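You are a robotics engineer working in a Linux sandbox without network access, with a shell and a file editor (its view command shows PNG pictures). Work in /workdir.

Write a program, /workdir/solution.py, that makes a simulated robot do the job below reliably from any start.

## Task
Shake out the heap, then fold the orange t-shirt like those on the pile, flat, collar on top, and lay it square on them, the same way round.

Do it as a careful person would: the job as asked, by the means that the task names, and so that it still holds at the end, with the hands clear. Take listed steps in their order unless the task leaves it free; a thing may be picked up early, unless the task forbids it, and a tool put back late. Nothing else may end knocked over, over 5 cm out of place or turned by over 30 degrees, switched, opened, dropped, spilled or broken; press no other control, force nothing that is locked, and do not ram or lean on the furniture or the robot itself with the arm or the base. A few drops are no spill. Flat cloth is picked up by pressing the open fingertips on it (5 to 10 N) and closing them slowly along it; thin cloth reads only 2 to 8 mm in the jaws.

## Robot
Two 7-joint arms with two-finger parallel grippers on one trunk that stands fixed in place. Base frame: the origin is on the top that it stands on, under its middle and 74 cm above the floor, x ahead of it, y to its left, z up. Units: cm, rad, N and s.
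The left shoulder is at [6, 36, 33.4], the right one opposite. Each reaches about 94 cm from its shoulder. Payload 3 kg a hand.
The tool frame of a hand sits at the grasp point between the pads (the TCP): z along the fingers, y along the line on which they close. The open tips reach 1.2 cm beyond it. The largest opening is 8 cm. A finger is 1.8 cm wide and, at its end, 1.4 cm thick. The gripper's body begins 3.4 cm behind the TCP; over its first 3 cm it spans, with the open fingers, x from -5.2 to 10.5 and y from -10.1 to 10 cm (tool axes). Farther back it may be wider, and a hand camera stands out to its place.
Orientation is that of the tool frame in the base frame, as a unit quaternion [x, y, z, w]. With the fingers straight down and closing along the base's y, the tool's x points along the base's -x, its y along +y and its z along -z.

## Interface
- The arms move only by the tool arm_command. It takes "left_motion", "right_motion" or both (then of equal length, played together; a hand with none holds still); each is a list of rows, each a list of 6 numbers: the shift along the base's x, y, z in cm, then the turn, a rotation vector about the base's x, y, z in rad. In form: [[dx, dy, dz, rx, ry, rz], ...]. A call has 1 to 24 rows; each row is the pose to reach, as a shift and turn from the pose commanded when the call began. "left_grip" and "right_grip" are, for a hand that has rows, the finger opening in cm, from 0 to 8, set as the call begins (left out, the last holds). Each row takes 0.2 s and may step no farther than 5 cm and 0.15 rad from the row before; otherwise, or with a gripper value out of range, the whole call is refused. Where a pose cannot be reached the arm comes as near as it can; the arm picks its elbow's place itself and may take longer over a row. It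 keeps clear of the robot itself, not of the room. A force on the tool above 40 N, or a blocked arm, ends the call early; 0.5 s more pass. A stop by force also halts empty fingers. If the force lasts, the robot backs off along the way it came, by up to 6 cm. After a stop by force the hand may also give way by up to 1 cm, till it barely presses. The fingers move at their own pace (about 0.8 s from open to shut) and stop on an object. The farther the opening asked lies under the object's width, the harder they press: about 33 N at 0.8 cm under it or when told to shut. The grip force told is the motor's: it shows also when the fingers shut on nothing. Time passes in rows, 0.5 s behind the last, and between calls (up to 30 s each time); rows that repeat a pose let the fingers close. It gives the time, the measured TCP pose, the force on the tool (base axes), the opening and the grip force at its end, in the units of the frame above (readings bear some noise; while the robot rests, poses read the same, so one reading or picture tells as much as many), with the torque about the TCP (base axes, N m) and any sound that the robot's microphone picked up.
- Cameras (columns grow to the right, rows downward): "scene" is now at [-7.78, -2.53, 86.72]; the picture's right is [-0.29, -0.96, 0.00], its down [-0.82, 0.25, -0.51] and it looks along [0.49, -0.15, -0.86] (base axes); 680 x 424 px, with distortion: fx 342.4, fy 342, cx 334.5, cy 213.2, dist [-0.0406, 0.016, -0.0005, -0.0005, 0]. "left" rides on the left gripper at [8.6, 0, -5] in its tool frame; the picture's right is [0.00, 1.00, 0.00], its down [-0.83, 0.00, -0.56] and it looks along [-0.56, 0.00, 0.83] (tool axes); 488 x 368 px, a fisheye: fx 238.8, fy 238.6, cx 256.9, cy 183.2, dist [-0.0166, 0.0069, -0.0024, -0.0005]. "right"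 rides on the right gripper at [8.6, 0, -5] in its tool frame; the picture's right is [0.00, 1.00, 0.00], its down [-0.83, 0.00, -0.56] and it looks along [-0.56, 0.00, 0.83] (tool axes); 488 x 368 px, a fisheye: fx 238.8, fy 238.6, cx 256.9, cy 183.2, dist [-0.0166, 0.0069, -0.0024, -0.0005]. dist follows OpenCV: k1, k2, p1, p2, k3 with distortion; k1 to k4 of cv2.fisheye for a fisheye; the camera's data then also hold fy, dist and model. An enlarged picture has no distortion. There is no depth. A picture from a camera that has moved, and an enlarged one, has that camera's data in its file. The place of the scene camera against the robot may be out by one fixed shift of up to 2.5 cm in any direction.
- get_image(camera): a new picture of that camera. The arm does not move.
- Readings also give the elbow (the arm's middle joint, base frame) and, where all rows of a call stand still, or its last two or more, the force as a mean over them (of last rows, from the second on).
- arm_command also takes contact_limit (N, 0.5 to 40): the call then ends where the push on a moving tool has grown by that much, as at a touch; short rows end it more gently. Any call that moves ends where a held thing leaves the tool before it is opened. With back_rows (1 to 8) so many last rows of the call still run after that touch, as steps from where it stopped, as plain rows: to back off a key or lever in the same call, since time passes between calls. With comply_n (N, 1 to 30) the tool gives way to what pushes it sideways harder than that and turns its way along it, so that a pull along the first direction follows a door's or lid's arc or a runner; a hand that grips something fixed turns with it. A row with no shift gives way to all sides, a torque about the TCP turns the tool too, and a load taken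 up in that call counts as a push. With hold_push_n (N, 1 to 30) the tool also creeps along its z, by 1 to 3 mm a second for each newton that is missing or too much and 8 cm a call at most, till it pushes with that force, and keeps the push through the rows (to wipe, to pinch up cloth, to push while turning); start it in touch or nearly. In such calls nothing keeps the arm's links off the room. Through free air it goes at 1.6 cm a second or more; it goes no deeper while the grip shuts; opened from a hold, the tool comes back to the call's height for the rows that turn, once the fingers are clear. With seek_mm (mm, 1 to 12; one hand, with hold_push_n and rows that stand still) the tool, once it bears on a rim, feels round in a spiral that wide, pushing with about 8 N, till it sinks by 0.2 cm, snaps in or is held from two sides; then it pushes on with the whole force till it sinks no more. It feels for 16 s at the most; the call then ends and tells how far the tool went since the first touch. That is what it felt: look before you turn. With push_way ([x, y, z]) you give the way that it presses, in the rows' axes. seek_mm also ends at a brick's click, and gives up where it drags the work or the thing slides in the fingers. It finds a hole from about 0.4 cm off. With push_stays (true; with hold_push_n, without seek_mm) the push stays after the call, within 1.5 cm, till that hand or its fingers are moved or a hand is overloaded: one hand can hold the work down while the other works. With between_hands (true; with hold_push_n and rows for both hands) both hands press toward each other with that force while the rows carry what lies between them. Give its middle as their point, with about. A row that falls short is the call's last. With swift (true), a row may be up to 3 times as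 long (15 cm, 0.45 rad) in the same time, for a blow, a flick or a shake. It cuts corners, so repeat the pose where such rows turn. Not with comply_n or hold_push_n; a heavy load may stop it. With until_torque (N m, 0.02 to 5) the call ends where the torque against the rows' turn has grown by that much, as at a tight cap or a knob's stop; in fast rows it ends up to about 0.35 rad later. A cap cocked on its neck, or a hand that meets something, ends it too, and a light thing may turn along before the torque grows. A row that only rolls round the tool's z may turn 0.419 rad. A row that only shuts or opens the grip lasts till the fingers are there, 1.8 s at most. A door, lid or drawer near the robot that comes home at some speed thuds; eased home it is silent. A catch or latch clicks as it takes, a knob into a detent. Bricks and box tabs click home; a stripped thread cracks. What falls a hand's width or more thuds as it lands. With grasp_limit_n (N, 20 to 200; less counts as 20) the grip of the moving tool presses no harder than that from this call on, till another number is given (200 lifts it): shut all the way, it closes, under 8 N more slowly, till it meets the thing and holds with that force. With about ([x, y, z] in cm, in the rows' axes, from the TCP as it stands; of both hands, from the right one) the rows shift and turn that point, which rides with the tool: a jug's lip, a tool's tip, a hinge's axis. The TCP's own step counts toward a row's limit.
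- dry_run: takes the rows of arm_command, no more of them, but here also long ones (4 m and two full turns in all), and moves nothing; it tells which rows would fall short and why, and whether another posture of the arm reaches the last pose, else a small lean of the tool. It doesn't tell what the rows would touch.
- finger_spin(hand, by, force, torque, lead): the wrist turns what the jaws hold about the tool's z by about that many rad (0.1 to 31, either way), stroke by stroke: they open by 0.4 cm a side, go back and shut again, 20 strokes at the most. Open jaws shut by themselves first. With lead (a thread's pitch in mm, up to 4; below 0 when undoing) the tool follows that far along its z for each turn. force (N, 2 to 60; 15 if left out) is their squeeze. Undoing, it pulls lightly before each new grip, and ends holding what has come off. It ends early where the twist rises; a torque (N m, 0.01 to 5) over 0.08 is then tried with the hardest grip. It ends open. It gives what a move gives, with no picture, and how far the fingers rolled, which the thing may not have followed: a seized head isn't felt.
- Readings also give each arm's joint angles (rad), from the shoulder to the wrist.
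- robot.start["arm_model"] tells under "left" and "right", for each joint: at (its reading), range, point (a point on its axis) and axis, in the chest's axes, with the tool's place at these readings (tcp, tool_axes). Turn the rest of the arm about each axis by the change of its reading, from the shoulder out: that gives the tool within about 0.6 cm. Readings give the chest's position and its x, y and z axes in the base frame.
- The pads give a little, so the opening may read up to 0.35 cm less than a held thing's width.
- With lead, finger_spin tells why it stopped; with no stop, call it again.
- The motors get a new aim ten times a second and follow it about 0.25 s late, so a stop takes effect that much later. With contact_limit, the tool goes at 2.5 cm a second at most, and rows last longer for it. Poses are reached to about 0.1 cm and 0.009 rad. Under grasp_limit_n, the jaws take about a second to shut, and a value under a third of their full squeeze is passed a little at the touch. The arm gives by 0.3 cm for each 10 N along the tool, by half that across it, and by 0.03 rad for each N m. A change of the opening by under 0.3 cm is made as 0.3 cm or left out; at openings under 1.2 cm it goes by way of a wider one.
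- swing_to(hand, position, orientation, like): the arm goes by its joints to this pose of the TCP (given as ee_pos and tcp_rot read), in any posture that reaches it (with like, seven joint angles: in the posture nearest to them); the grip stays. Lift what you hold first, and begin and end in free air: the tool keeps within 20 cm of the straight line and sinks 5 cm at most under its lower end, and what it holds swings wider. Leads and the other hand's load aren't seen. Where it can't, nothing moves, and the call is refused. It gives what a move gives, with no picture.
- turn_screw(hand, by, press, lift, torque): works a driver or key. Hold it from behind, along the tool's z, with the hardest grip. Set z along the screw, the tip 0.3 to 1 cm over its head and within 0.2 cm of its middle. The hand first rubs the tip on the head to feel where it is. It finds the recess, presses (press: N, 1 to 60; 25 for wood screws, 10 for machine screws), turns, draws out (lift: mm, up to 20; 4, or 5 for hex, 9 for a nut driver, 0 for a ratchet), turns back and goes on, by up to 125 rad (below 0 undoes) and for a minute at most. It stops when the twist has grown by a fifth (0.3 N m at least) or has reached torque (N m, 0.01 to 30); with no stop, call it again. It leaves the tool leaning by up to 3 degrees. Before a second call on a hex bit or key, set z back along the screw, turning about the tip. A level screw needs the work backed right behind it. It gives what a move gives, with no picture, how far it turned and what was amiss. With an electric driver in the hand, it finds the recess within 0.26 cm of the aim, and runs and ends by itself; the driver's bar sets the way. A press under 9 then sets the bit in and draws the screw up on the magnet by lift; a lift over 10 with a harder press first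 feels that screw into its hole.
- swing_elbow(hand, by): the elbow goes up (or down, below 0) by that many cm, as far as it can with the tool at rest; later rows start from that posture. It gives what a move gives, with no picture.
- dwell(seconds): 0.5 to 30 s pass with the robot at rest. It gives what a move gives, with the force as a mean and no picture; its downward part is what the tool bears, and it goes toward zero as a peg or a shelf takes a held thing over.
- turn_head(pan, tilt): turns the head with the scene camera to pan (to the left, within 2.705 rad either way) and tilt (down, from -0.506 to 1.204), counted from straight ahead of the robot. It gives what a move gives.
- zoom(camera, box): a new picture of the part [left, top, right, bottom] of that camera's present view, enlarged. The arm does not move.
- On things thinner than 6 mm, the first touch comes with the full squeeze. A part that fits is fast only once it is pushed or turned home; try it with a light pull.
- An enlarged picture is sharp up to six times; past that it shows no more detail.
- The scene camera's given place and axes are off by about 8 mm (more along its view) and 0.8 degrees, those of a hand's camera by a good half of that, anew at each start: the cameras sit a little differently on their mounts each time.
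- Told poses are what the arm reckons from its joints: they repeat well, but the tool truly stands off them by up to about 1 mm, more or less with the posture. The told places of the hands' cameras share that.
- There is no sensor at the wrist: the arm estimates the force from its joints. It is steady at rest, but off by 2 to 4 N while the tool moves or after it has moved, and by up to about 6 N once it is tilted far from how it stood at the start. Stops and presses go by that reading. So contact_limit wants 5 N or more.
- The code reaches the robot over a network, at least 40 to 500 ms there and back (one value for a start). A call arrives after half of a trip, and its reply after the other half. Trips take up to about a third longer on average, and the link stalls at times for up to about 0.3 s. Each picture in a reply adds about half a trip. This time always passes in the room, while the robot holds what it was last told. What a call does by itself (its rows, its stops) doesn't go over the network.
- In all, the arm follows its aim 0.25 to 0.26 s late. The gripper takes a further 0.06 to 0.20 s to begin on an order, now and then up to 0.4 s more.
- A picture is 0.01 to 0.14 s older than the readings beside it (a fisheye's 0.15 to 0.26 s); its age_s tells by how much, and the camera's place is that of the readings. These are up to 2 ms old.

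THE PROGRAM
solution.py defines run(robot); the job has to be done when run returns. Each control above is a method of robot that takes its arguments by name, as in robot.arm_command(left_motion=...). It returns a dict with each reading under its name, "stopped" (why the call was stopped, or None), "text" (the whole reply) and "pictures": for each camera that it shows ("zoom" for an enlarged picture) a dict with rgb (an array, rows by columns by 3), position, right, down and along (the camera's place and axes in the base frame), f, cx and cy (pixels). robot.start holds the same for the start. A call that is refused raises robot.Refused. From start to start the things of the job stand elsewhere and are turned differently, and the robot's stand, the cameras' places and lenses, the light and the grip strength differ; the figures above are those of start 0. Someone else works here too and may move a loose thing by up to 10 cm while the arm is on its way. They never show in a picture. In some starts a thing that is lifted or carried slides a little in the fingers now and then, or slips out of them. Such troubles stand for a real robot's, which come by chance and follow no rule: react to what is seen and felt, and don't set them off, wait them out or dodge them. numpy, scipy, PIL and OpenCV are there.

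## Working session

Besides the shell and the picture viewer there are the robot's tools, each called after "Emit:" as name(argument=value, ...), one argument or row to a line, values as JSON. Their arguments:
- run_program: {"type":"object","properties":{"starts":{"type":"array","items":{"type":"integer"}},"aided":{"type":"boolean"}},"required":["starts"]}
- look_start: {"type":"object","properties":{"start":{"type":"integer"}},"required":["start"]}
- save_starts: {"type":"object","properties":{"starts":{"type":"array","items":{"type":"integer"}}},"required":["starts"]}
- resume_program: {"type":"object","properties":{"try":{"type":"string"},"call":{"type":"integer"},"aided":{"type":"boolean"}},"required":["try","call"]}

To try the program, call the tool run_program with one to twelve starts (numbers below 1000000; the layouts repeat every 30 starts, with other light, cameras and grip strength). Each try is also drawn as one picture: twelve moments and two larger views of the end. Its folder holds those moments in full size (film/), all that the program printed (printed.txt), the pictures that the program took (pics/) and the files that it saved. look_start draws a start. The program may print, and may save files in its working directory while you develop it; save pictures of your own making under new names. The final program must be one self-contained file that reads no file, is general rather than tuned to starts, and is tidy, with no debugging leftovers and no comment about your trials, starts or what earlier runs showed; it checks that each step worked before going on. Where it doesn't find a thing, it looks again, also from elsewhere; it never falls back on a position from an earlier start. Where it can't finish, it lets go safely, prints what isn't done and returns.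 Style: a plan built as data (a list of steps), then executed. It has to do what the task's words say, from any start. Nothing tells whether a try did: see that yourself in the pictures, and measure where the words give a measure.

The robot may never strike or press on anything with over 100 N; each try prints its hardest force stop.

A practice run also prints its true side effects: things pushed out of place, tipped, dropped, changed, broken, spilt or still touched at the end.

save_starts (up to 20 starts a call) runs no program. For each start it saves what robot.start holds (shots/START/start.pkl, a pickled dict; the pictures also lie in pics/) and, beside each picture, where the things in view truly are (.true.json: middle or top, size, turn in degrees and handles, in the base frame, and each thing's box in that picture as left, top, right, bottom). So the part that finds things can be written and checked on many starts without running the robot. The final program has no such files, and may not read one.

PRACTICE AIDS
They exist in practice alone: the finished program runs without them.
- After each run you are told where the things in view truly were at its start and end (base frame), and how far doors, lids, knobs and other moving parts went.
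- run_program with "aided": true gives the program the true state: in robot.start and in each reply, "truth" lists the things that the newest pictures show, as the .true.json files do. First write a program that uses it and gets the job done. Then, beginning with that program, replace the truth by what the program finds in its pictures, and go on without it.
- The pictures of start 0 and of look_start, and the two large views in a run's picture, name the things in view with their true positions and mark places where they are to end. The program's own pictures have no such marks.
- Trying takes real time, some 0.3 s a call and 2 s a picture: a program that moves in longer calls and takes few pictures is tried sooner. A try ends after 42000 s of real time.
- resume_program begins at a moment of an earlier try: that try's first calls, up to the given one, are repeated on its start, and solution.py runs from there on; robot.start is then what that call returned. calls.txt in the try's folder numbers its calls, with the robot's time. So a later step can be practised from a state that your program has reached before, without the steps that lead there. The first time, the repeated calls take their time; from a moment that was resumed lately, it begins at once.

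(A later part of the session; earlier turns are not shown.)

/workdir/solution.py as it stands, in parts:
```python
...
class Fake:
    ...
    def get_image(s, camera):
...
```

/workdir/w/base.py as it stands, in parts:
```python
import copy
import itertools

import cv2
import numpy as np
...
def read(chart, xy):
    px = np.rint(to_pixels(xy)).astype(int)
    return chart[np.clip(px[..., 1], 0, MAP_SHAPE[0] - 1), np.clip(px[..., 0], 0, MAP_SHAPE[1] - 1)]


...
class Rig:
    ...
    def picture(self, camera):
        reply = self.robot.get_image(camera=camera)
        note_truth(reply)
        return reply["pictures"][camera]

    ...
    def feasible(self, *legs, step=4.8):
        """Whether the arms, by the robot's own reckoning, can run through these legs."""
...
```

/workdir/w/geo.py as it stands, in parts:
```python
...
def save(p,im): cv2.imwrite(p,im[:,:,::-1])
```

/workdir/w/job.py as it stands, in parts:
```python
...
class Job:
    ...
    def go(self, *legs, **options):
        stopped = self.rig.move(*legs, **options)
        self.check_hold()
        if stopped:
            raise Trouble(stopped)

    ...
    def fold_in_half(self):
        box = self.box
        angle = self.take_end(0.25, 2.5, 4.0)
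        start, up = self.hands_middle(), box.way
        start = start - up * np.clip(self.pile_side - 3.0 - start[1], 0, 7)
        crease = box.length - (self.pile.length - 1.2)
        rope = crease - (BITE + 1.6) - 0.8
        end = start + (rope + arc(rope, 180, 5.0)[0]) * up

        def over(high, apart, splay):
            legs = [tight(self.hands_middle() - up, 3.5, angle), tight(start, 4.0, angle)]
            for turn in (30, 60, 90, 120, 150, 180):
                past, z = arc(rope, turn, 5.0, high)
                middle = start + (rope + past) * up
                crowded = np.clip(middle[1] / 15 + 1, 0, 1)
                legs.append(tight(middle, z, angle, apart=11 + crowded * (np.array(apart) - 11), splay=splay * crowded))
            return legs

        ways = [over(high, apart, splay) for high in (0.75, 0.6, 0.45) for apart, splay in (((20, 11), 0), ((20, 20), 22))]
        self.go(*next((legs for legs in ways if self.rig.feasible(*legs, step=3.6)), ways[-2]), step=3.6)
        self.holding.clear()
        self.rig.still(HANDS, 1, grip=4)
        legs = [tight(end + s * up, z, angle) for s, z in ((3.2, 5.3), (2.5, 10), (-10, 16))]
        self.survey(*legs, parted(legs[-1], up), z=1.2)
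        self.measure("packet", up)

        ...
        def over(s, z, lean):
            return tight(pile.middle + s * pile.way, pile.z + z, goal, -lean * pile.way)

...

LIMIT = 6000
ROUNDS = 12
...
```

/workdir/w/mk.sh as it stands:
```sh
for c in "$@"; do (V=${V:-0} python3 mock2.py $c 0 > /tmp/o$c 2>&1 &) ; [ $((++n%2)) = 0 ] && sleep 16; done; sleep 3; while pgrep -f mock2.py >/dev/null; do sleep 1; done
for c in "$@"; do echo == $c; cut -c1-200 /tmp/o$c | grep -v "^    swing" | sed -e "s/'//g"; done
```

```bash
cd /workdir; for s in 0 1 2 3 4 6 7 9 15 20 23 11; do echo "== $s $(grep -h '^CASE\|^PLACE\|^DONE\|^END\|^TROUBLE\|^pile' runs/016_start$s/log.txt | cut -c1-70 | tr '\n' ';')"; grep -h "OFF\|fall short" runs/016_start$s/log.txt | cut -c1-260; done
```

```text
== 0 CASE 5;pile [34.4 33.9] 2.75 18.7 x 22.1 way -7 print 30.2 fill 1.01 jut 0.8;pile [34.6 34. ] 4.25 18.1 x 21.4 way -8 print 27.9 fill 1.01 jut 0.9;PLACE 0.5 45;pile [34.  33.5] 2.75 18.7 x 22.1 way -7 print 30.2 fill 1.01 jut 0.9;DONE offset [ 0.6 -0.6] turn 1;
== 1 CASE 0;pile [39.  29.6] 3.5 18.3 x 21.7 way -1 print 22.8 fill 1.01 jut 0.8;pile [39.  29.5] 3.25 18.4 x 21.7 way -0 print 23.0 fill 1.00 jut 1.1;PLACE 0.5 45;pile [38.7 29.4] 2.0 18.8 x 22.3 way -0 print 24.1 fill 1.01 jut 1.1;DONE offset [ 0.1 -0.2] turn 0;
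  DRY 19 left hand would fall short: row 18 (row 18: the arm would meet the other arm; short by 0.9 cm and 0.0 rad; another posture of the arm reaches the last pose)
== 2 CASE 6;pile [29.9 36.9] 4.25 18.6 x 21.5 way 15 print 30.4 fill 1.01 jut 0.8;pile [29.9 36.8] 5.25 18.2 x 21.0 way 15 print 28.2 fill 1.01 jut 0.7;PLACE 0.5 45;pile [29.4 36.7] 3.25 18.9 x 21.9 way 15 print 33.8 fill 1.01 jut 0.8;DONE offset [-0.1 -0.5] turn -0;
  DRY 19 left hand would fall short: row 19 (row 19: the arm would meet the other arm; short by 1.2 cm and 0.0 rad; another posture of the arm reaches the last pose)
  DRY 20 left hand would fall short: row 18 (row 18: the arm would meet the other arm; short by 0.4 cm and 0.0 rad; another posture of the arm reaches the last pose)
  DRY 18 left hand would fall short: row 18 (row 18: the arm would meet the other arm; short by 2.8 cm and 0.0 rad; another posture of the arm reaches the last pose)
== 3 CASE 7;pile [33.2 30.8] 3.0 18.3 x 21.7 way -25 print 27.8 fill 1.01 jut 0.9;pile [33.2 30.6] 3.5 18.1 x 21.3 way -25 print 27.5 fill 1.01 jut 1.0;PLACE 0.5 45;pile [33.2 30.5] 3.5 18.1 x 21.4 way -25 print 27.4 fill 1.01 jut 0.9;DONE offset [0.1 0. ] turn 0;
== 4 CASE 9;pile [35.6 35.9] 4.25 18.4 x 21.4 way 23 print 26.7 fill 1.01 jut 0.8;pile [35.6 35.9] 4.75 18.2 x 21.1 way 23 print 25.9 fill 1.01 jut 0.8;PLACE 0.5 45;pile [35.4 35.9] 3.5 18.7 x 21.7 way 23 print 27.3 fill 1.01 jut 0.8;DONE offset [-0.1 -0.1] turn 0;
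  DRY 19 left hand would fall short: row 18 (row 18: the arm would meet the other arm; short by 0.7 cm and 0.0 rad; another posture of the arm reaches the last pose)
  DRY 20 left hand would fall short: row 19 (row 19: the arm would meet the other arm; short by 1.2 cm and 0.0 rad; another posture of the arm reaches the last pose)
  DRY 18 left hand would fall short: row 18 (row 18: the arm would meet the other arm; short by 2.8 cm and 0.0 rad; another posture of the arm reaches the last pose)
== 6 CASE 2;pile [30.8 28. ] 3.75 18.1 x 21.2 way 19 print 24.7 fill 1.01 jut 0.8;pile [30.7 27.8] 3.5 18.2 x 21.4 way 19 print 24.4 fill 1.01 jut 0.9;PLACE 0.5 45;pile [30.6 27.7] 3.25 18.3 x 21.5 way 19 print 24.4 fill 1.01 jut 0.8;DONE offset [ 0.1 -0.1] turn -0;
  DRY 19 left hand would fall short: row 14 (row 14: the arm would meet the other arm; short by 2.6 cm and 0.017 rad; another posture of the arm reaches the last pose)
  DRY 20 left hand would fall short: row 15 (row 15: the arm would meet the other arm; short by 0.9 cm and 0.017 rad; another posture of the arm reaches the last pose)
  DRY 18 left hand would fall short: row 14 (row 14: the arm would meet the other arm; short by 1.6 cm and 0.017 rad; another posture of the arm reaches the last pose)
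  DRY 19 left hand would fall short: row 15 (row 15: the arm would meet the other arm; short by 0.7 cm and 0.017 rad; another posture of the arm reaches the last pose)
  DRY 19 left hand would fall short: row 15 (row 15: the arm would meet the other arm; short by 2.5 cm and 0.0 rad; another posture of the arm reaches the last pose)
  DRY 20 left hand would fall short: row 16 (row 16: the arm would meet the other arm; short by 1.8 cm and 0.0 rad; another posture of the arm reaches the last pose) | right hand would fall short: row 16 (row 16: the arm would meet the other arm; short by 1.8 
  OFF {'left': [49.0, -25.0, 5.0, -180.0, -11.0, -4.0], 'right': [35.0, -25.0, 5.0, 0.0, 11.0, -36.0]} ['left hand out of reach, approached as far as the arm can: row 15 (row 15: the arm would meet the other arm; short by 1.9 cm and 0.0 rad)']
== 7 CASE 11;pile [31.  32.2] 3.25 18.2 x 21.6 way -16 print 29.4 fill 1.01 jut 0.8;pile [31.  32.4] 2.75 18.4 x 21.9 way -16 print 29.6 fill 1.01 jut 0.9;PLACE 0.5 45;pile [30.6 32.2] 2.5 18.5 x 22.0 way -16 print 31.0 fill 1.01 jut 0.9;DONE offset [ 0.3 -0.3] turn 0;
  DRY 19 left hand would fall short: row 19 (row 19: the arm would meet the other arm; short by 1.2 cm and 0.0 rad; another posture of the arm reaches the last pose)
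  DRY 20 left hand would fall short: row 19 (row 19: the arm would meet the other arm; short by 2.1 cm and 0.0 rad; another posture of the arm reaches the last pose)
  DRY 18 left hand would fall short: row 18 (row 18: the arm would meet the other arm; short by 1.8 cm and 0.0 rad; another posture of the arm reaches the last pose)
== 9 CASE 4;pile [34.4 29.5] 4.0 18.0 x 21.4 way 4 print 25.4 fill 1.01 jut 0.8;pile [34.4 29.5] 4.0 18.1 x 21.4 way 4 print 25.4 fill 1.01 jut 0.8;PLACE 0.5 45;pile [34.3 29.5] 3.75 18.1 x 21.6 way 4 print 26.1 fill 1.01 jut 0.9;DONE offset [ 0. -0.] turn 0;
== 15 CASE 3;pile [33.2 31.9] 4.0 18.6 x 21.6 way 15 print 23.6 fill 1.01 jut 0.8;pile [33.1 32. ] 4.0 18.6 x 21.6 way 15 print 23.4 fill 1.01 jut 0.8;PLACE 0.5 45;pile [32.9 31.7] 3.25 18.8 x 22.0 way 15 print 23.8 fill 1.01 jut 0.9;DONE offset [ 0.2 -0.3] turn 0;
  DRY 19 left hand would fall short: row 19 (row 19: the arm would meet the other arm; short by 1.2 cm and 0.0 rad; another posture of the arm reaches the last pose)
  DRY 20 left hand would fall short: row 18 (row 18: the arm would meet the other arm; short by 0.5 cm and 0.0 rad; another posture of the arm reaches the last pose)
  DRY 18 left hand would fall short: row 18 (row 18: the arm would meet the other arm; short by 2.6 cm and 0.0 rad; another posture of the arm reaches the last pose)
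== 20 CASE 9;pile [32.3 31.5] 4.25 18.2 x 21.4 way -17 print 22.5 fill 1.01 jut 0.9;pile [32.3 31.5] 3.25 18.6 x 21.9 way -18 print 24.4 fill 1.01 jut 0.9;PLACE 0.5 45;pile [32.1 31.4] 3.5 18.5 x 21.8 way -18 print 23.6 fill 1.01 jut 0.8;DONE offset [ 0.1 -0.1] turn 0;
== 23 CASE 10;pile [31. 37.] 4.0 18.5 x 21.5 way 8 print 25.3 fill 1.01 jut 0.9;pile [30.9 37.1] 3.5 18.8 x 21.7 way 8 print 26.1 fill 1.01 jut 0.8;PLACE 0.5 45;pile [30.9 36.9] 3.5 18.7 x 21.7 way 9 print 26.1 fill 1.01 jut 0.7;DONE offset [ 0.1 -0.1] turn 0;
== 11 CASE 11;pile [29.1 25.4] 4.25 18.0 x 21.3 way -2 print 30.5 fill 1.01 jut 0.8;pile [29.2 25.7] 4.75 17.8 x 21.1 way -3 print 29.6 fill 1.01 jut 0.8;PLACE 0.5 45;pile [29.  25.3] 3.75 18.2 x 21.6 way -2 print 30.4 fill 1.01 jut 0.8;DONE offset [ 0.3 -0.1] turn 0;
  DRY 19 left hand would fall short: row 13 (row 13: the arm would meet the other arm; short by 0.4 cm and 0.0 rad; another posture of the arm reaches the last pose)
  DRY 20 left hand would fall short: row 15 (row 15: the arm would meet the other arm; short by 1.3 cm and 0.035 rad; another posture of the arm reaches the last pose) | right hand would fall short: row 15, 16 (row 15: the arm would meet the other arm; short b
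```

```bash
cd /workdir; ls runs/016_start1/pics | tr '\n' ' ' | cut -c1-900; echo; cat runs/016_start1/pics/019_left.json | cut -c1-600; echo; cat w/t12.py; ls shots | head -40 | tr '\n' ' '; cat shots/1/pics/*scene.true.json | cut -c1-1500
```

```text
000_left.json 000_left.png 000_right.json 000_right.png 000_scene.json 000_scene.png 016_scene.json 016_scene.png 017_right.json 017_right.png 019_left.json 019_left.png 021_left.json 021_left.png 024_left.json 024_left.png 025_right.json 025_right.png 028_left.json 028_left.png 029_right.json 029_right.png 047_left.json 047_left.png 048_right.json 048_right.png 053_left.json 053_left.png 054_right.json 054_right.png 076_left.json 076_left.png 077_right.json 077_right.png 080_left.json 080_left.png 081_right.json 081_right.png 092_left.json 092_left.png 093_right.json 093_right.png 094_zoom.json 094_zoom.png 101_left.json 101_left.png 102_right.json 102_right.png 116_left.json 116_left.png 117_right.json 117_right.png 118_zoom.json 118_zoom.png 120_left.json 120_left.png 122_left.json 122_left.png 128_left.json 128_left.png 129_right.json 129_right.png 135_scene.json 135_scene.png 137_sc

{"position": [36.05, 31.34, 48.33], "right": [1.0, -0.0029, 0.0035], "down": [-0.0037, -0.9688, 0.2481], "along": [0.0027, -0.2481, -0.9688], "f": 238.8, "cx": 256.9, "cy": 183.2, "fy": 238.6, "dist": [-0.0166, 0.0069, -0.0024, -0.0005], "model": "fisheye", "age_s": 0.239}

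import sys
from libv import *
exec(open('dbg.py').read()+open('base.py').read()+open('job.py').read())
def log(*a): L.append(' '.join(map(str,a)))
S=surveys(sys.argv[1]); ims=[]
class O: pass
for name,p,i in S:
    if i['kind']!='survey': continue
    L=[]
    j=Job.__new__(Job); j.far,j.side=i['far'],i['side']; j.laid=None; j.failed=[]; j.held_line=(np.array([22,12.]),np.array([28,-35.]))
    j.rig=O(); j.rig.feasible=lambda *a:True; j.pile=O(); j.pile.view=O(); j.pile.view.marks=np.zeros((30*16,2)); j.pile.width=18.9
    j.region=(GRID[...,0]<i['far']+.3)&(GRID[...,1]>i['side']+.3)&(GRID[...,1]<16.5)&(GRID[...,0]>10)
    v=View([cam(f) for f in p],j.region)
    if v.area<0.26*AREA or (ims and abs(v.area-last)<3): continue
    last=v.area
    t=time.time(); s=fit_shape(v); pair,hh,sh=j.choose_pair(v,s)
    print(name,'%.2f m%.0f print %.1f'%(v.area/AREA,s.matched(v),len(v.marks)/16),L[0][8:110],'%.1fs'%(time.time()-t))
    im=cv2.resize(np.ascontiguousarray(v.rgb[:,:,::-1]),None,fx=2,fy=2); P=lambda q:np.int32(np.rint(to_pixels(np.array(q)[...,:2])*2))
    if s.matched(v)>62 and v.area>.5*AREA: cv2.polylines(im,[P(s.place(PATTERN))],True,(255,255,0),1)
    for n,q in zip('HHSSN',i['T']): cv2.putText(im,n,tuple(map(int,P(q)+(-5,5))),0,.6,(255,0,0),2)
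    if pair:
        for h,g in pair.items():
            for f in g.fingers(): cv2.circle(im,tuple(map(int,P(f))),6,(0,255,0) if h=='left' else (0,0,255),-1)
    im=cv2.resize(im[60:480,330:860],(280,222),interpolation=cv2.INTER_AREA); cv2.putText(im,name+' %s %s'%(hh,'sh' if sh else ''),(3,14),0,.5,(0,0,0),2); ims.append(im)
while len(ims)%7: ims.append(ims[0]*0)
cv2.imwrite('/tmp/a.png',np.vstack([np.hstack(ims[k:k+7]) for k in range(0,len(ims),7)]))
0 1 10 11 12 13 14 15 16 17 18 19 2 20 21 22 23 24 25 26 27 28 29 3 4 5 6 7 8 9 {"time_s": 0.0, "things": [{"name": "orange t-shirt", "centre": [40.8, -19.8, 2.8], "corners": [[49.2, -28.3, 1.3], [43.2, -8.9, 1.1], [29.5, -14.1, 0.7], [39.6, -29.7, 3.8]], "top_z": 7.3, "own_corners": [[46.9, -22.1, 0.2], [44.7, -13.1, 0.2], [41.9, -10.2, 0.1], [44.5, -28.3, 0.1]], "lies_open": 0.2, "neck": [31.0, -16.9, 0.2], "box": [281, 181, 342, 242]}]}
```

```bash
cd /workdir; cat w/libv.py; python3 - <<'E'
from PIL import Image
ims=[Image.open(f'runs/016_start{s}/pics/{n}_left.png') for s in (1,0) for n in ('019','021')]
W=Image.new('RGB',(976,736))
for i,im in enumerate(ims): W.paste(im,((i%2)*488,(i//2)*368))
W.save('/tmp/a.png')
E
cat start0/pics/000_scene.true.json 2>/dev/null| cut -c1-1500; ls start0/pics
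```

```text
import json,glob,re,os,ast,numpy as np,cv2
def cam(f):
    j=json.load(open(f[:-4]+'.json')); j=j.get('camera',j)
    c={k:(np.array(v) if isinstance(v,list) and k!='dist' else v) for k,v in j.items()}
    c['rgb']=cv2.imread(f)[:,:,::-1].copy(); return c
def surveys(run):
    """(name, [left,right], info) for each survey of a run"""
    out=[]
    for d in sorted(glob.glob(f'/workdir/runs/{run}_start*'),key=lambda d:int(d.split('start')[1])):
        L=open(d+'/log.txt').read().split('\n')
        calls={int(l.split()[0]):float(l.split()[1]) for l in open(d+'/calls.txt') if l[:1].isdigit()}
        fs=sorted(glob.glob(d+'/pics/*_left.png'))
        pairs=[]
        for f in fs:
            n=int(os.path.basename(f)[:3]); g=d+'/pics/%03d_right.png'%(n+1)
            if n and os.path.exists(g):
                c=cam(f)
                if c['position'][2]>44: pairs.append((f,g))
        info=[];T=None
        for l in L:
            if l.startswith('table'): tab=[float(x) for x in re.findall(r'-?[\d.]+',l)]
            if l.startswith('    T '):
                m=re.match(r'    T (\[\[.*\]\]) (\[.*\])',l); T=np.array(ast.literal_eval(m.group(1))+[ast.literal_eval(m.group(2))])
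            m=re.match(r'  show (\d+) (survey|strip|packet|heap)',l)
            if m and (m.group(2)!='heap' or not info): info.append(dict(n=int(m.group(1)),kind=m.group(2),T=T,far=tab[0],side=tab[1]))
        if len(info)!=len(pairs): print('mismatch',d,len(info),len(pairs))
        for i,p in zip(info,pairs): out.append((d.split('start')[1]+':%d'%i['n'],p,i))
    return out
000_left.json
000_left.png
000_right.json
000_right.png
000_scene.json
000_scene.png
```

View /tmp/a.png

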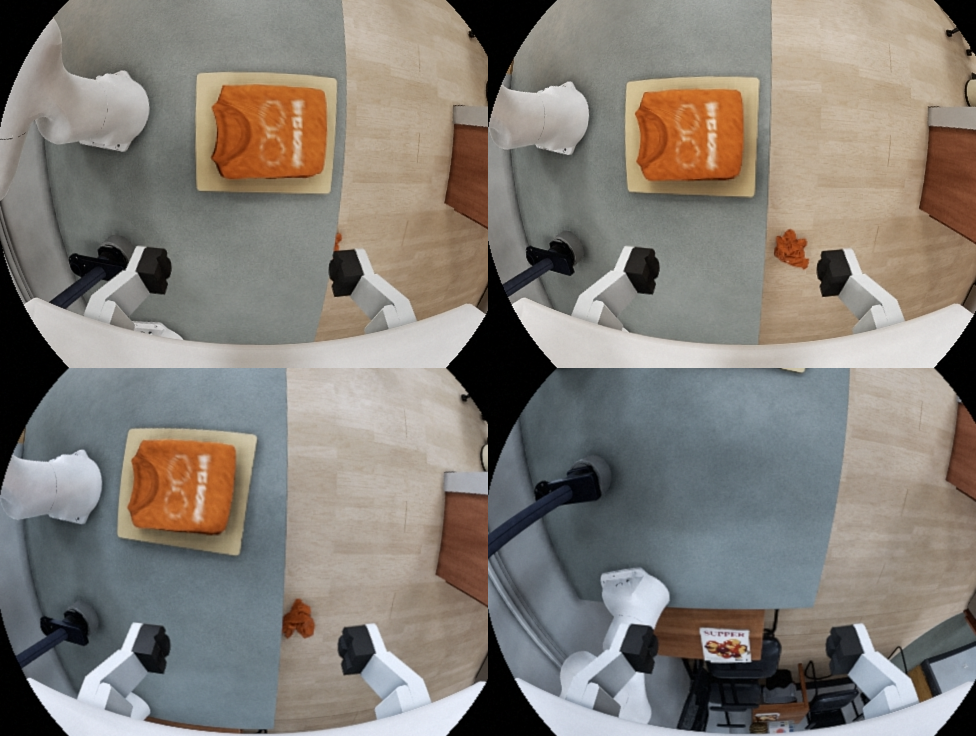

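```bash
cd /workdir/w; python3 - <<'E'
s=open('base.py').read()
s=s.replace('import itertools\n','import itertools\nimport time\n')
s=s.replace('''        reply = self.robot.get_image(camera=camera)
''','''        time.sleep(0.25)
        reply = self.robot.get_image(camera=camera)
''')
open('base.py','w').write(s)
s=open('job.py').read()
s=s.replace('def over(high, apart, splay):','def over(high, apart, splay, fades):')
s=s.replace('crowded = np.clip(middle[1] / 15 + 1, 0, 1)','crowded = np.clip(middle[1] / 15 + 1, 0, 1) if fades else 1')
s=s.replace('''        ways = [over(high, apart, splay) for high in (0.75, 0.6, 0.45) for apart, splay in (((20, 11), 0), ((20, 20), 22))]
''','''        styles = (((20, 11), 0, False), ((20, 20), 22, True), ((26, 16), 0, False))
        ways = [over(high, *style) for high in (0.75, 0.55) for style in styles]
''')
s=s.replace('''        self.go(*next((legs for legs in ways if self.rig.feasible(*legs, step=3.6)), ways[-2]), step=3.6)
''','''        self.go(*next((legs for legs in ways if self.rig.feasible(*legs, step=3.6)), ways[3]), step=3.6)
''')
s=s.replace("LIMIT = 6000","LIMIT = 6500")
open('job.py','w').write(s)
E
bash mk.sh 1 | tail -3; cat dbg.py base.py job.py > ../solution.py
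```

```text
wall 12
PLACE 0.5 45
DONE offset [0. 0.] turn 0
```

Emit:
run_program(
  starts=[0,1,2,3,4,5,6,7,8,9,10,11],
  aided=true,
)

```text
start 0: the program ran to its end; ended at 241 s after 135 calls; force stops 0; side effects: none; picture: runs/017_start0/film.png
truly, at the start (base frame, cm): orange t-shirt middle [39.4, -17.6, 2.7], its own corners (two of the hem, then the upper outer ends) [[38.8, -16.8, 0.1], [39.7, -22.6, 0.1], [40.3, -26.6, 0.2], [38.2, -8.5, 0.1]], the middle of its top edge [34.6, -27.2, 0.3], 24% lying open
truly, at the end (base frame, cm): orange t-shirt middle [36.2, 34.0, 6.4], its own corners (two of the hem, then the upper outer ends) [[22.5, 30.4, 5.8], [25.3, 39.5, 7.0], [34.0, 43.2, 5.5], [35.8, 39.8, 7.0]], the middle of its top edge [26.2, 32.7, 6.2], 26% lying open
wall 6323

start 1: the program ran to its end; ended at 245 s after 135 calls; force stops 0; side effects: none; picture: runs/017_start1/film.png
truly, at the start (base frame, cm): orange t-shirt middle [40.8, -19.8, 2.8], its own corners (two of the hem, then the upper outer ends) [[46.9, -22.1, 0.2], [44.7, -13.1, 0.2], [41.9, -10.2, 0.1], [44.5, -28.3, 0.1]], the middle of its top edge [31.0, -16.9, 0.2], 20% lying open
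truly, at the end (base frame, cm): orange t-shirt middle [40.1, 30.6, 6.3], its own corners (two of the hem, then the upper outer ends) [[31.4, 33.3, 5.3], [32.5, 25.4, 5.3], [33.2, 34.5, 6.9], [34.4, 37.4, 6.3]], the middle of its top edge [28.7, 30.7, 5.1], 27% lying open
wall 6182

start 2: the program ran to its end; ended at 209 s after 121 calls; force stops 0; side effects: none; picture: runs/017_start2/film.png
truly, at the start (base frame, cm): orange t-shirt middle [40.7, -18.8, 2.8], its own corners (two of the hem, then the upper outer ends) [[46.1, -15.0, 0.2], [37.4, -11.8, 0.2], [33.5, -12.5, 0.1], [49.9, -20.4, 0.1]], the middle of its top edge [32.9, -25.3, 0.2], 20% lying open
truly, at the end (base frame, cm): orange t-shirt middle [31.9, 37.3, 6.5], its own corners (two of the hem, then the upper outer ends) [[21.5, 36.8, 7.3], [23.9, 30.1, 6.2], [25.0, 40.8, 7.1], [28.0, 44.6, 6.9]], the middle of its top edge [21.0, 34.5, 6.7], 25% lying open
wall 5237

start 3: the program ran to its end; ended at 310 s after 151 calls; force stops 0; side effects: none; picture: runs/017_start3/film.png
truly, at the start (base frame, cm): orange t-shirt middle [40.3, -18.3, 2.8], its own corners (two of the hem, then the upper outer ends) [[42.3, -12.1, 0.2], [33.5, -14.7, 0.2], [30.7, -17.6, 0.1], [48.6, -14.2, 0.1]], the middle of its top edge [37.8, -28.2, 0.2], 20% lying open
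truly, at the end (base frame, cm): orange t-shirt middle [33.1, -9.7, 1.0], its own corners (two of the hem, then the upper outer ends) [[32.6, -31.7, 0.2], [29.0, -22.3, 2.6], [33.5, 11.9, 0.8], [50.5, -17.1, 1.2]], the middle of its top edge [35.9, 3.6, 1.3], 50% lying open

wall 6944

start 4: the program ran to its end; ended at 242 s after 135 calls; force stops 0; side effects: none; picture: runs/017_start4/film.png
truly, at the start (base frame, cm): orange t-shirt middle [38.8, -19.0, 2.8], its own corners (two of the hem, then the upper outer ends) [[32.3, -17.9, 0.2], [36.2, -26.3, 0.2], [39.4, -28.6, 0.1], [33.5, -11.3, 0.1]], the middle of its top edge [48.9, -20.0, 0.2], 20% lying open
truly, at the end (base frame, cm): orange t-shirt middle [38.4, 36.3, 6.5], its own corners (two of the hem, then the upper outer ends) [[25.9, 37.7, 5.7], [30.7, 26.9, 5.3], [31.4, 37.4, 8.7], [32.4, 41.1, 7.1]], the middle of its top edge [31.3, 29.5, 7.2], 26% lying open
wall 5889

start 5: the program ran to its end; ended at 273 s after 142 calls; force stops 0; side effects: none; picture: runs/017_start5/film.png
truly, at the start (base frame, cm): orange t-shirt middle [40.1, -20.3, 2.8], its own corners (two of the hem, then the upper outer ends) [[42.8, -26.3, 0.2], [47.6, -18.5, 0.2], [47.7, -14.4, 0.1], [36.7, -29.0, 0.1]], the middle of its top edge [35.3, -11.3, 0.2], 20% lying open
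truly, at the end (base frame, cm): orange t-shirt middle [34.7, -16.4, 0.6], its own corners (two of the hem, then the upper outer ends) [[48.2, 4.6, 1.3], [32.9, 6.6, 1.9], [37.6, -27.0, 1.8], [53.2, -27.7, 1.2]], the middle of its top edge [29.0, -35.4, 0.2], 67% lying open

wall 6868

start 6: the program ran to its end; ended at 306 s after 163 calls; force stops 0; side effects: none; picture: runs/017_start6/film.png
truly, at the start (base frame, cm): orange t-shirt middle [41.5, -19.4, 2.7], its own corners (two of the hem, then the upper outer ends) [[42.5, -19.0, 0.1], [36.6, -18.4, 0.1], [32.6, -17.9, 0.2], [50.6, -20.4, 0.1]], the middle of its top edge [33.4, -12.3, 0.3], 24% lying open
truly, at the end (base frame, cm): orange t-shirt middle [34.5, -15.1, 0.6], its own corners (two of the hem, then the upper outer ends) [[32.6, 8.3, 0.7], [48.1, 5.4, 0.2], [53.1, -28.1, 0.1], [36.6, -25.0, 1.4]], the middle of its top edge [28.0, -34.5, 0.2], 68% lying open

wall 6936

start 7: the program ran to its end; ended at 250 s after 143 calls; force stops 1, the hardest at 53 N; side effects: none; picture: runs/017_start7/film.png
truly, at the start (base frame, cm): orange t-shirt middle [40.7, -18.7, 2.8], its own corners (two of the hem, then the upper outer ends) [[45.8, -14.6, 0.2], [37.0, -12.0, 0.2], [33.0, -12.9, 0.1], [50.0, -19.8, 0.1]], the middle of its top edge [33.3, -25.7, 0.2], 20% lying open
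truly, at the end (base frame, cm): orange t-shirt middle [30.1, -13.0, 1.0], its own corners (two of the hem, then the upper outer ends) [[22.5, 6.6, 0.4], [29.6, -8.5, 1.2], [31.4, -37.5, 1.5], [45.4, 2.0, 1.0]], the middle of its top edge [43.2, -23.4, 1.8], 55% lying open

wall 6675

start 8: the program ran to its end; ended at 265 s after 163 calls; force stops 0; side effects: none; picture: runs/017_start8/film.png
truly, at the start (base frame, cm): orange t-shirt middle [40.7, -17.9, 2.7], its own corners (two of the hem, then the upper outer ends) [[40.9, -16.8, 0.1], [37.4, -21.6, 0.1], [35.0, -24.8, 0.2], [46.2, -10.5, 0.1]], the middle of its top edge [30.5, -21.3, 0.3], 25% lying open
truly, at the end (base frame, cm): orange t-shirt middle [33.1, -11.9, 0.6], its own corners (two of the hem, then the upper outer ends) [[30.0, 12.0, 0.7], [46.1, 8.2, 0.2], [51.7, -25.2, 0.2], [35.4, -19.1, 0.5]], the middle of its top edge [26.3, -31.5, 0.2], 68% lying open

wall 6642

start 9: the program ran to its end; ended at 259 s after 135 calls; force stops 0; side effects: none; picture: runs/017_start9/film.png
truly, at the start (base frame, cm): orange t-shirt middle [40.5, -17.8, 2.7], its own corners (two of the hem, then the upper outer ends) [[40.5, -16.7, 0.1], [37.8, -21.9, 0.1], [35.8, -25.4, 0.2], [45.0, -9.8, 0.1]], the middle of its top edge [30.9, -22.4, 0.3], 25% lying open
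truly, at the end (base frame, cm): orange t-shirt middle [35.9, 30.4, 6.6], its own corners (two of the hem, then the upper outer ends) [[24.4, 22.2, 5.7], [25.3, 31.5, 5.4], [30.4, 35.3, 6.6], [33.1, 34.4, 8.4]], the middle of its top edge [25.9, 29.4, 5.8], 24% lying open
wall 6068

start 10: the program ran to its end; ended at 297 s after 151 calls; force stops 0; side effects: none; picture: runs/017_start10/film.png
truly, at the start (base frame, cm): orange t-shirt middle [40.9, -19.5, 2.8], its own corners (two of the hem, then the upper outer ends) [[47.4, -19.8, 0.2], [42.6, -12.0, 0.2], [39.1, -10.0, 0.1], [47.0, -26.5, 0.1]], the middle of its top edge [30.7, -19.6, 0.2], 20% lying open
truly, at the end (base frame, cm): orange t-shirt middle [31.2, -14.8, 0.8], its own corners (two of the hem, then the upper outer ends) [[31.3, 11.5, 1.1], [46.5, 0.9, 1.3], [43.0, -33.3, 0.4], [26.0, -20.7, 0.5]], the middle of its top edge [24.5, -31.9, 0.6], 56% lying open

wall 6786

start 11: the program ran to its end; ended at 284 s after 153 calls; force stops 0; side effects: none; picture: runs/017_start11/film.png
truly, at the start (base frame, cm): orange t-shirt middle [39.3, -18.4, 2.8], its own corners (two of the hem, then the upper outer ends) [[35.3, -13.1, 0.2], [32.4, -21.8, 0.2], [33.1, -25.8, 0.1], [40.7, -9.2, 0.1]], the middle of its top edge [45.9, -26.1, 0.2], 20% lying open
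truly, at the end (base frame, cm): orange t-shirt middle [35.2, -14.8, 0.6], its own corners (two of the hem, then the upper outer ends) [[49.6, 6.2, 0.2], [33.5, 8.6, 0.6], [38.2, -25.3, 0.8], [53.0, -26.6, 1.0]], the middle of its top edge [28.3, -34.0, 0.2], 70% lying open

wall 6595
```

```bash
cd /workdir; for s in 0 1 2 3 4 5 6 7 8 9 10 11; do echo "== $s"; grep -h '^ROUND\|^HANG\|^folded\|^MEASURE\|^PLACE\|^DONE\|^END\|^TROUBLE\|^pile\|OFF\|^TAUT' runs/017_start$s/log.txt | cut -c1-175 | sed -e 's/ angle .*//' ; done | head -230
```

```text
== 0
pile [34.4 33.6] 3.75 18.3 x 21.6 way -7 print 28.9 fill 1.01 jut 0.8
TAUT 43.0
HANG depth 26.0 offset -11.6 None False
ROUND t=65 area 0.49 matched 60 spilt 5
TAUT 40.1
HANG depth 29.8 offset -8.9 None False
ROUND t=96 area 0.61 matched 79 spilt 1
TAUT 33.0
HANG depth 40.8 offset -8.8 left True
ROUND t=129 area 0.69 matched 99 spilt 0
folded? face_down True print 0.0 cover 1.00 off [-2.4 -2.5 -2.4 -2.3 -2.4 -2.3 -2.3 -2.7 -2.6 -2.5 -2.4] {'hem': 0.3, 'sleeve': 0.3, 'shoulder': 0.1}
MEASURE strip [40.2 -8.8] -91 15.1 x 42.7 fill 1.00 jut 0.8
MEASURE packet [ 40.4 -14.9] -82 16.0 x 21.8 fill 0.99 jut 1.6
pile [34.4 33.5] 4.0 18.2 x 21.4 way -7 print 28.6 fill 1.01 jut 0.9
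PLACE 0.5 45
pile [35.1 33.3] 7.75 17.2 x 21.6 way -7 print 22.0 fill 1.00 jut 1.2
DONE offset [0.1 0.8] turn -0
== 1
pile [38.8 29.5] 3.25 18.4 x 21.7 way -0 print 23.3 fill 1.00 jut 0.9
TAUT 36.3
HANG depth 35.2 offset -0.6 None False
ROUND t=66 area 0.31 matched 34 spilt 0
folded? face_down False print 4.4 cover 0.14 off [6.8 7.2 7.3 7.3 7.3 7.1 6.7 6.  5.  4.  2.3] {}
TAUT 43.3
HANG depth 23.8 offset 10.0 None False
ROUND t=98 area 0.46 matched 56 spilt 2
TAUT 35.6
HANG depth 36.5 offset -2.2 None False
ROUND t=128 area 0.74 matched 93 spilt 0
folded? face_down True print 3.2 cover 1.00 off [-1.4 -1.1 -0.8 -0.8 -0.7 -0.7 -0.7 -1.  -1.4 -1.1 -1. ] {'hem': 0.2, 'sleeve': 0.7, 'shoulder': 0.6}
MEASURE strip [ 41.9 -10. ] -89 14.6 x 42.4 fill 1.00 jut 1.0
MEASURE packet [ 42.2 -14.9] -89 15.6 x 21.4 fill 1.00 jut 0.9
pile [38.8 29.4] 3.25 18.2 x 21.7 way -0 print 22.9 fill 1.01 jut 0.9
PLACE 0.5 45
pile [39.1 29.5] 7.0 17.1 x 22.8 way 1 print 0.0 fill 1.01 jut 1.6
DONE offset [-0.1  0.4] turn 1
== 2
pile [29.8 36.7] 4.5 18.5 x 21.3 way 15 print 28.9 fill 1.01 jut 0.8
  OFF {'right': [43.0, 10.0, 56.0, 90.0, 0.0, 0.0]} ['right hand out of reach, approached as far as the arm can: row 2 (row 2: joint 4 at its end (1 is at the shoulder); short
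TAUT 47.4
HANG depth 39.2 offset 2.0 None False
ROUND t=67 area 0.41 matched 59 spilt 9
TAUT 34.3
HANG depth 44.8 offset -4.2 None False
ROUND t=98 area 0.75 matched 94 spilt 0
folded? face_down True print 3.4 cover 1.00 off [-0.5 -0.5 -0.5 -0.6 -0.6 -0.6 -0.6 -0.4 -0.2 -0.2 -0.3] {'hem': 0.7, 'sleeve': 0.8, 'shoulder': 0.5}
MEASURE strip [40.5 -7.6] -88 15.5 x 42.4 fill 1.00 jut 0.9
MEASURE packet [ 40.4 -12.2] -90 16.0 x 20.7 fill 1.00 jut 0.7
pile [29.9 36.7] 5.0 18.1 x 21.1 way 15 print 32.3 fill 1.01 jut 0.8
PLACE 0.5 65
pile [32.2 35.7] 15.75 14.0 x 17.5 way 14 print 0.0 fill 1.01 jut 0.7
DONE offset [1.5 2. ] turn -1
== 3
pile [33.3 30.5] 3.5 18.1 x 21.4 way -25 print 27.2 fill 1.01 jut 1.0
TAUT 42.1
HANG depth 19.2 offset -7.6 None False
ROUND t=71 area 0.39 matched 59 spilt 2
TAUT 42.8
HANG depth 36.2 offset 3.9 None False
ROUND t=106 area 0.68 matched 53 spilt 0
TAUT 38.8
HANG depth 28.5 offset 6.8 None False
ROUND t=145 area 0.61 matched 64 spilt 0
TAUT 34.4
HANG depth 36.5 offset 0.4 left True
ROUND t=180 area 0.51 matched 57 spilt 1
folded? face_down True print 0.0 cover 0.75 off [-7.9 -7.9 -7.3 -7.2 -6.7 -6.3 -6.1 -5.8 -5.1 -4.4 -4.2] {'sleeve': 1.6, 'shoulder': 0.1}
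TAUT 41.1
HANG depth 8.0 offset 0.7 None False
ROUND t=237 area 0.46 matched 53 spilt 5
TAUT 38.8
HANG depth 29.0 offset -2.1 None False
ROUND t=272 area 0.77 matched 66 spilt 0
TAUT 38.0
HANG depth 24.8 offset -5.7 left True
ROUND t=309 area 0.51 matched 46 spilt 2
folded? face_down True print 0.0 cover 0.39 off [7.8 7.7 7.3 7.3 7.2 7.2 7.2 6.7 6.2 5.6 3.9] {}
END 
== 4
pile [35.6 35.8] 4.5 18.3 x 21.2 way 23 print 26.4 fill 1.01 jut 0.8
TAUT 40.7
HANG depth 30.8 offset -8.3 None False
ROUND t=63 area 0.38 matched 54 spilt 6
TAUT 39.4
HANG depth 40.8 offset 7.7 None False
ROUND t=97 area 0.76 matched 64 spilt 0
TAUT 33.0
HANG depth 44.8 offset -6.3 left False
ROUND t=128 area 0.74 matched 95 spilt 0
folded? face_down True print 3.2 cover 1.00 off [-1.3 -1.2 -1.1 -1.2 -1.4 -1.3 -1.4 -1.8 -1.7 -1.9 -1. ] {'hem': 0.6, 'sleeve': 0.3, 'shoulder': 0.6}
MEASURE strip [ 41.6 -10.2] -90 15.5 x 43.3 fill 1.00 jut 1.4
MEASURE packet [ 41.4 -17.1] -90 16.0 x 23.1 fill 1.01 jut 0.5
pile [35.5 35.8] 4.25 18.3 x 21.3 way 24 print 26.2 fill 1.01 jut 0.9
PLACE 0.5 45
pile [37.  35.7] 7.75 18.0 x 22.5 way 23 print 0.0 fill 1.00 jut 1.4
DONE offset [0.7 1.4] turn -0
== 5
pile [30.7 25.4] 3.0 18.3 x 21.8 way -15 print 25.1 fill 1.01 jut 0.8
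TAUT 37.6
HANG depth 36.5 offset -1.0 None False
ROUND t=67 area 0.28 matched 30 spilt 0
folded? face_down True print 1.0 cover 0.10 off [4.6 7.4 7.4 7.4 7.4 7.3 6.9 6.4 5.7 4.8 3. ] {}
TROUBLE the cloth slipped from the fingers
ROUND t=99 area 0.26 matched 43 spilt 1
TAUT 42.5
HANG depth 26.2 offset -0.7 None False
ROUND t=158 area 0.63 matched 81 spilt 0
TAUT 31.7
HANG depth 43.2 offset 2.4 right True
ROUND t=204 area 0.51 matched 48 spilt 1
TAUT 33.7
HANG depth 34.0 offset -12.3 left True
ROUND t=242 area 0.59 matched 82 spilt 0
folded? face_down False print 7.9 cover 0.88 off [-0.5 -1.3 -2.1 -2.9 -3.8 -4.6 -5.7 -7.1 -7.9 -8.8 -8.9] {'hem': 0.7, 'sleeve': 0.5, 'shoulder': 0.6}
TAUT 35.7
HANG depth 42.0 offset -8.7 left True
ROUND t=272 area 0.69 matched 98 spilt 0
folded? face_down True print 2.4 cover 1.00 off [-1.1 -1.2 -1.5 -1.6 -1.8 -2.2 -2.6 -3.  -3.2 -3.5 -3.9] {'hem': 0.2, 'sleeve': 0.9, 'shoulder': 0.3}
END 
== 6
pile [30.8 27.8] 3.75 18.1 x 21.3 way 19 print 23.9 fill 1.01 jut 0.8
TAUT 35.7
HANG depth 21.2 offset -2.9 None False
ROUND t=67 area 0.40 matched 53 spilt 4
TAUT 34.8
HANG depth 44.8 offset -1.7 None False
ROUND t=99 area 0.67 matched 68 spilt 0
folded? face_down True print 0.0 cover 0.98 off [-4.1 -3.3 -2.7 -2.3 -1.8 -1.5 -1.9 -1.3 -0.1  0.4  0.3] {'hem': 0.4, 'sleeve': 0.6, 'shoulder': 0.2}
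TAUT 35.3
HANG depth 42.5 offset -8.9 left True
ROUND t=134 area 0.70 matched 100 spilt 0
folded? face_down True print 0.1 cover 0.99 off [ 0.5  0.2 -0.1 -0.4 -0.8 -1.1 -2.2 -3.  -3.6 -3.9 -4.5] {'hem': 0.8, 'sleeve': 0.1, 'shoulder': 0.3}
TAUT 34.0
HANG depth 44.8 offset -4.8 left True
ROUND t=167 area 0.70 matched 100 spilt 0
folded? face_down True print 0.0 cover 1.00 off [-0.6 -0.7 -0.7 -0.9 -1.3 -1.8 -2.5 -3.2 -3.6 -3.6 -3.7] {'hem': 0.4, 'sleeve': 0.2, 'shoulder': 0.4}
TAUT 35.3
HANG depth 43.2 offset -6.7 left True
ROUND t=201 area 0.71 matched 100 spilt 0
folded? face_down True print 0.0 cover 1.00 off [-0.7 -0.7 -0.9 -1.  -1.1 -1.5 -2.2 -2.7 -3.  -3.2 -3.2] {'hem': 0.4, 'sleeve': 0.2, 'shoulder': 0.3}
TAUT 34.1
HANG depth 44.8 offset -9.0 left True
ROUND t=236 area 0.70 matched 99 spilt 0
folded? face_down True print 0.0 cover 1.00 off [-0.8 -0.9 -1.  -1.2 -1.3 -1.5 -2.  -2.9 -3.2 -3.2 -3.5] {'hem': 0.4, 'sleeve': 0.5, 'shoulder': 0.2}
TAUT 34.6
HANG depth 44.8 offset -6.2 left True
ROUND t=270 area 0.68 matched 98 spilt 0
folded? face_down True print 0.6 cover 0.99 off [-1.7 -1.6 -1.6 -1.7 -1.9 -2.3 -2.9 -3.7 -3.8 -4.  -4.2] {'hem': 0.2, 'sleeve': 0.5, 'shoulder': 0.2}
TAUT 35.2
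HANG depth 44.8 offset -9.0 left True
ROUND t=305 area 0.70 matched 99 spilt 0
folded? face_down True print 0.0 cover 1.00 off [-0.5 -0.6 -0.7 -1.1 -1.4 -1.6 -2.5 -3.1 -3.4 -3.3 -3.4] {'hem': 0.6, 'sleeve': 0.2, 'shoulder': 0.3}
END 
== 7
pile [31.  32.2] 3.5 18.1 x 21.5 way -16 print 29.4 fill 1.01 jut 0.9
TROUBLE the cloth slipped from the fingers
ROUND t=73 area 0.23 matched 43 spilt 0
TAUT 41.2
HANG depth 29.8 offset -1.1 None False
ROUND t=120 area 0.37 matched 40 spilt 4
TAUT 36.8
HANG depth 44.8 offset -3.2 None False
ROUND t=147 area 0.61 matched 45 spilt 5
folded? face_down False print 5.6 cover 0.60 off [8.1 7.8 7.3 6.5 5.7 5.  4.4 3.7 2.9 2.2 1.4] {'sleeve': 4.3}
TAUT 37.9
HANG depth 37.5 offset 5.5 right True
ROUND t=183 area 0.38 matched 54 spilt 1
TAUT 34.1
HANG depth 33.5 offset -8.7 left True
ROUND t=219 area 0.50 matched 50 spilt 0
folded? face_down False print 4.8 cover 0.79 off [-7.9 -8.  -7.8 -7.  -6.3 -5.8 -5.4 -4.9 -4.5 -4.4 -6.7] {'hem': 3.7, 'sleeve': 0.9, 'shoulder': 0.4}
TAUT 45.6
HANG depth 31.5 offset 10.9 None False
ROUND t=249 area 0.57 matched 75 spilt 8
END 
== 8
pile [32.  33.4] 3.75 18.5 x 21.6 way 23 print 23.0 fill 1.01 jut 0.8
TAUT 39.1
HANG depth 22.0 offset -1.6 None False
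ROUND t=57 area 0.38 matched 51 spilt 1
TAUT 31.9
HANG depth 44.8 offset -3.4 None False
ROUND t=94 area 0.71 matched 86 spilt 0
folded? face_down True print 0.0 cover 0.99 off [-0.3 -0.4 -0.6 -0.7 -0.9 -1.3 -1.7 -1.6 -1.  -1.4 -3.3] {'hem': 0.3, 'sleeve': 0.3, 'shoulder': 0.1}
TAUT 35.3
HANG depth 44.8 offset -8.5 left True
ROUND t=121 area 0.71 matched 97 spilt 0
folded? face_down True print 0.0 cover 0.99 off [-0.3 -0.6 -1.  -1.5 -1.9 -2.4 -2.8 -3.  -3.5 -4.2 -5.1] {'hem': 0.6, 'sleeve': 0.0, 'shoulder': 1.0}
TAUT 35.5
HANG depth 44.8 offset -10.5 left True
ROUND t=152 area 0.73 matched 102 spilt 0
folded? face_down True print 0.0 cover 1.00 off [-0.5 -0.7 -1.  -1.5 -1.7 -2.  -2.2 -2.4 -3.  -3.4 -3.7] {'hem': 0.6, 'sleeve': 0.1, 'shoulder': 0.5}
TAUT 34.1
HANG depth 44.8 offset -7.9 left True
ROUND t=179 area 0.73 matched 99 spilt 0
folded? face_down True print 1.6 cover 1.00 off [-0.2 -0.3 -0.6 -0.9 -1.1 -1.5 -1.9 -2.1 -2.7 -3.2 -3.7] {'hem': 0.5, 'sleeve': 1.0, 'shoulder': 0.3}
TAUT 35.5
HANG depth 43.8 offset -8.7 left True
ROUND t=206 area 0.72 matched 102 spilt 0
folded? face_down True print 0.0 cover 1.00 off [-0.4 -0.7 -1.  -1.2 -1.4 -1.7 -1.9 -2.3 -2.6 -2.9 -3.3] {'hem': 0.3, 'sleeve': 0.8, 'shoulder': 0.3}
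TAUT 35.0
HANG depth 44.8 offset -8.4 left True
ROUND t=233 area 0.70 matched 100 spilt 0
folded? face_down True print 0.0 cover 0.99 off [-0.6 -0.9 -1.2 -1.8 -2.4 -2.7 -2.9 -3.2 -3.6 -4.1 -4.5] {'hem': 0.5, 'sleeve': 0.8, 'shoulder': 0.2}
TAUT 34.4
HANG depth 44.8 offset -8.3 left True
ROUND t=264 area 0.72 matched 99 spilt 0
folded? face_down True print 0.0 cover 1.00 off [-0.2 -0.6 -0.8 -1.1 -1.5 -1.9 -2.4 -2.9 -3.3 -3.8 -4.3] {'hem': 0.6, 'sleeve': 0.4, 'shoulder': 0.3}
END 
== 9
pile [34.4 29.5] 4.0 18.1 x 21.4 way 4 print 25.7 fill 1.01 jut 0.8
TAUT 45.6
HANG depth 43.0 offset 2.1 None False
ROUND t=74 area 0.55 matched 70 spilt 9
TAUT 33.6
HANG depth 42.5 offset -5.5 left True
ROUND t=110 area 0.67 matched 78 spilt 0
folded? face_down False print 4.8 cover 0.99 off [-3.8 -3.3 -3.2 -2.8 -2.5 -2.2 -2.2 -2.2 -1.9 -1.6 -1.6] {'hem': 0.4, 'sleeve': 0.6, 'shoulder': 0.9}
TAUT 35.6
HANG depth 44.8 offset -9.2 left True
ROUND t=142 area 0.75 matched 100 spilt 0
folded? face_down True print 0.0 cover 1.00 off [ 0.  -0.  -0.  -0.2 -0.4 -0.7 -1.  -1.8 -1.9 -1.9 -1.9] {'hem': 0.2, 'sleeve': 0.3, 'shoulder': 1.2}
MEASURE strip [ 41.7 -11.3] -92 14.6 x 42.9 fill 1.00 jut 1.4
MEASURE packet [ 41.8 -17.4] -85 15.3 x 21.5 fill 1.00 jut 1.7
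pile [34.4 29.5] 4.0 18.1 x 21.4 way 4 print 25.8 fill 1.01 jut 0.8
PLACE 0.5 45
pile [35.2 29.5] 7.75 16.8 x 21.4 way 5 print 22.8 fill 1.00 jut 0.9
DONE offset [0.1 0.8] turn 1
== 10
```

```bash
cd /workdir; cat w/rows.py; python3 w/rows.py /tmp/a.png 017 230 'survey|strip|packet|pile' 0 1 2 4 9; ls runs/017_start0/pics | tail -12
```

```text
import sys,glob,cv2,numpy as np,re
# rows.py out.png run size pattern starts...
out,run,size,pat=sys.argv[1:5]; size=int(size); rows=[]
for s in sys.argv[5:]:
    ims=[];last=None
    for f in sorted(glob.glob(f'/workdir/runs/{run}_start{s}/d*_*.png'),key=lambda f:int(re.search(r'/d(\d+)_',f).group(1))):
        if not re.search(pat,f.split('/')[-1]): continue
        im=cv2.imread(f)
        if im.shape[0]==576: im=im[60:500,330:860]
        im=cv2.resize(im,(int(size*1.2),size),interpolation=cv2.INTER_AREA)
        cv2.putText(im,s+':'+f.split('/')[-1][1:-4],(3,14),0,0.5,(255,255,255),2);cv2.putText(im,s+':'+f.split('/')[-1][1:-4],(3,14),0,0.5,(0,0,0),1)
        ims.append(im)
    rows.append(ims[:max(1,int(2000//(size*1.2)))])
n=max(map(len,rows))
cv2.imwrite(out,np.vstack([np.hstack(r+[np.zeros_like(rows[0][0])]*(n-len(r))) for r in rows]))
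147_scene.json
147_scene.png
149_scene.json
149_scene.png
158_left.json
158_left.png
160_left.json
160_left.png
163_scene.json
163_scene.png
164_zoom.json
164_zoom.png
```

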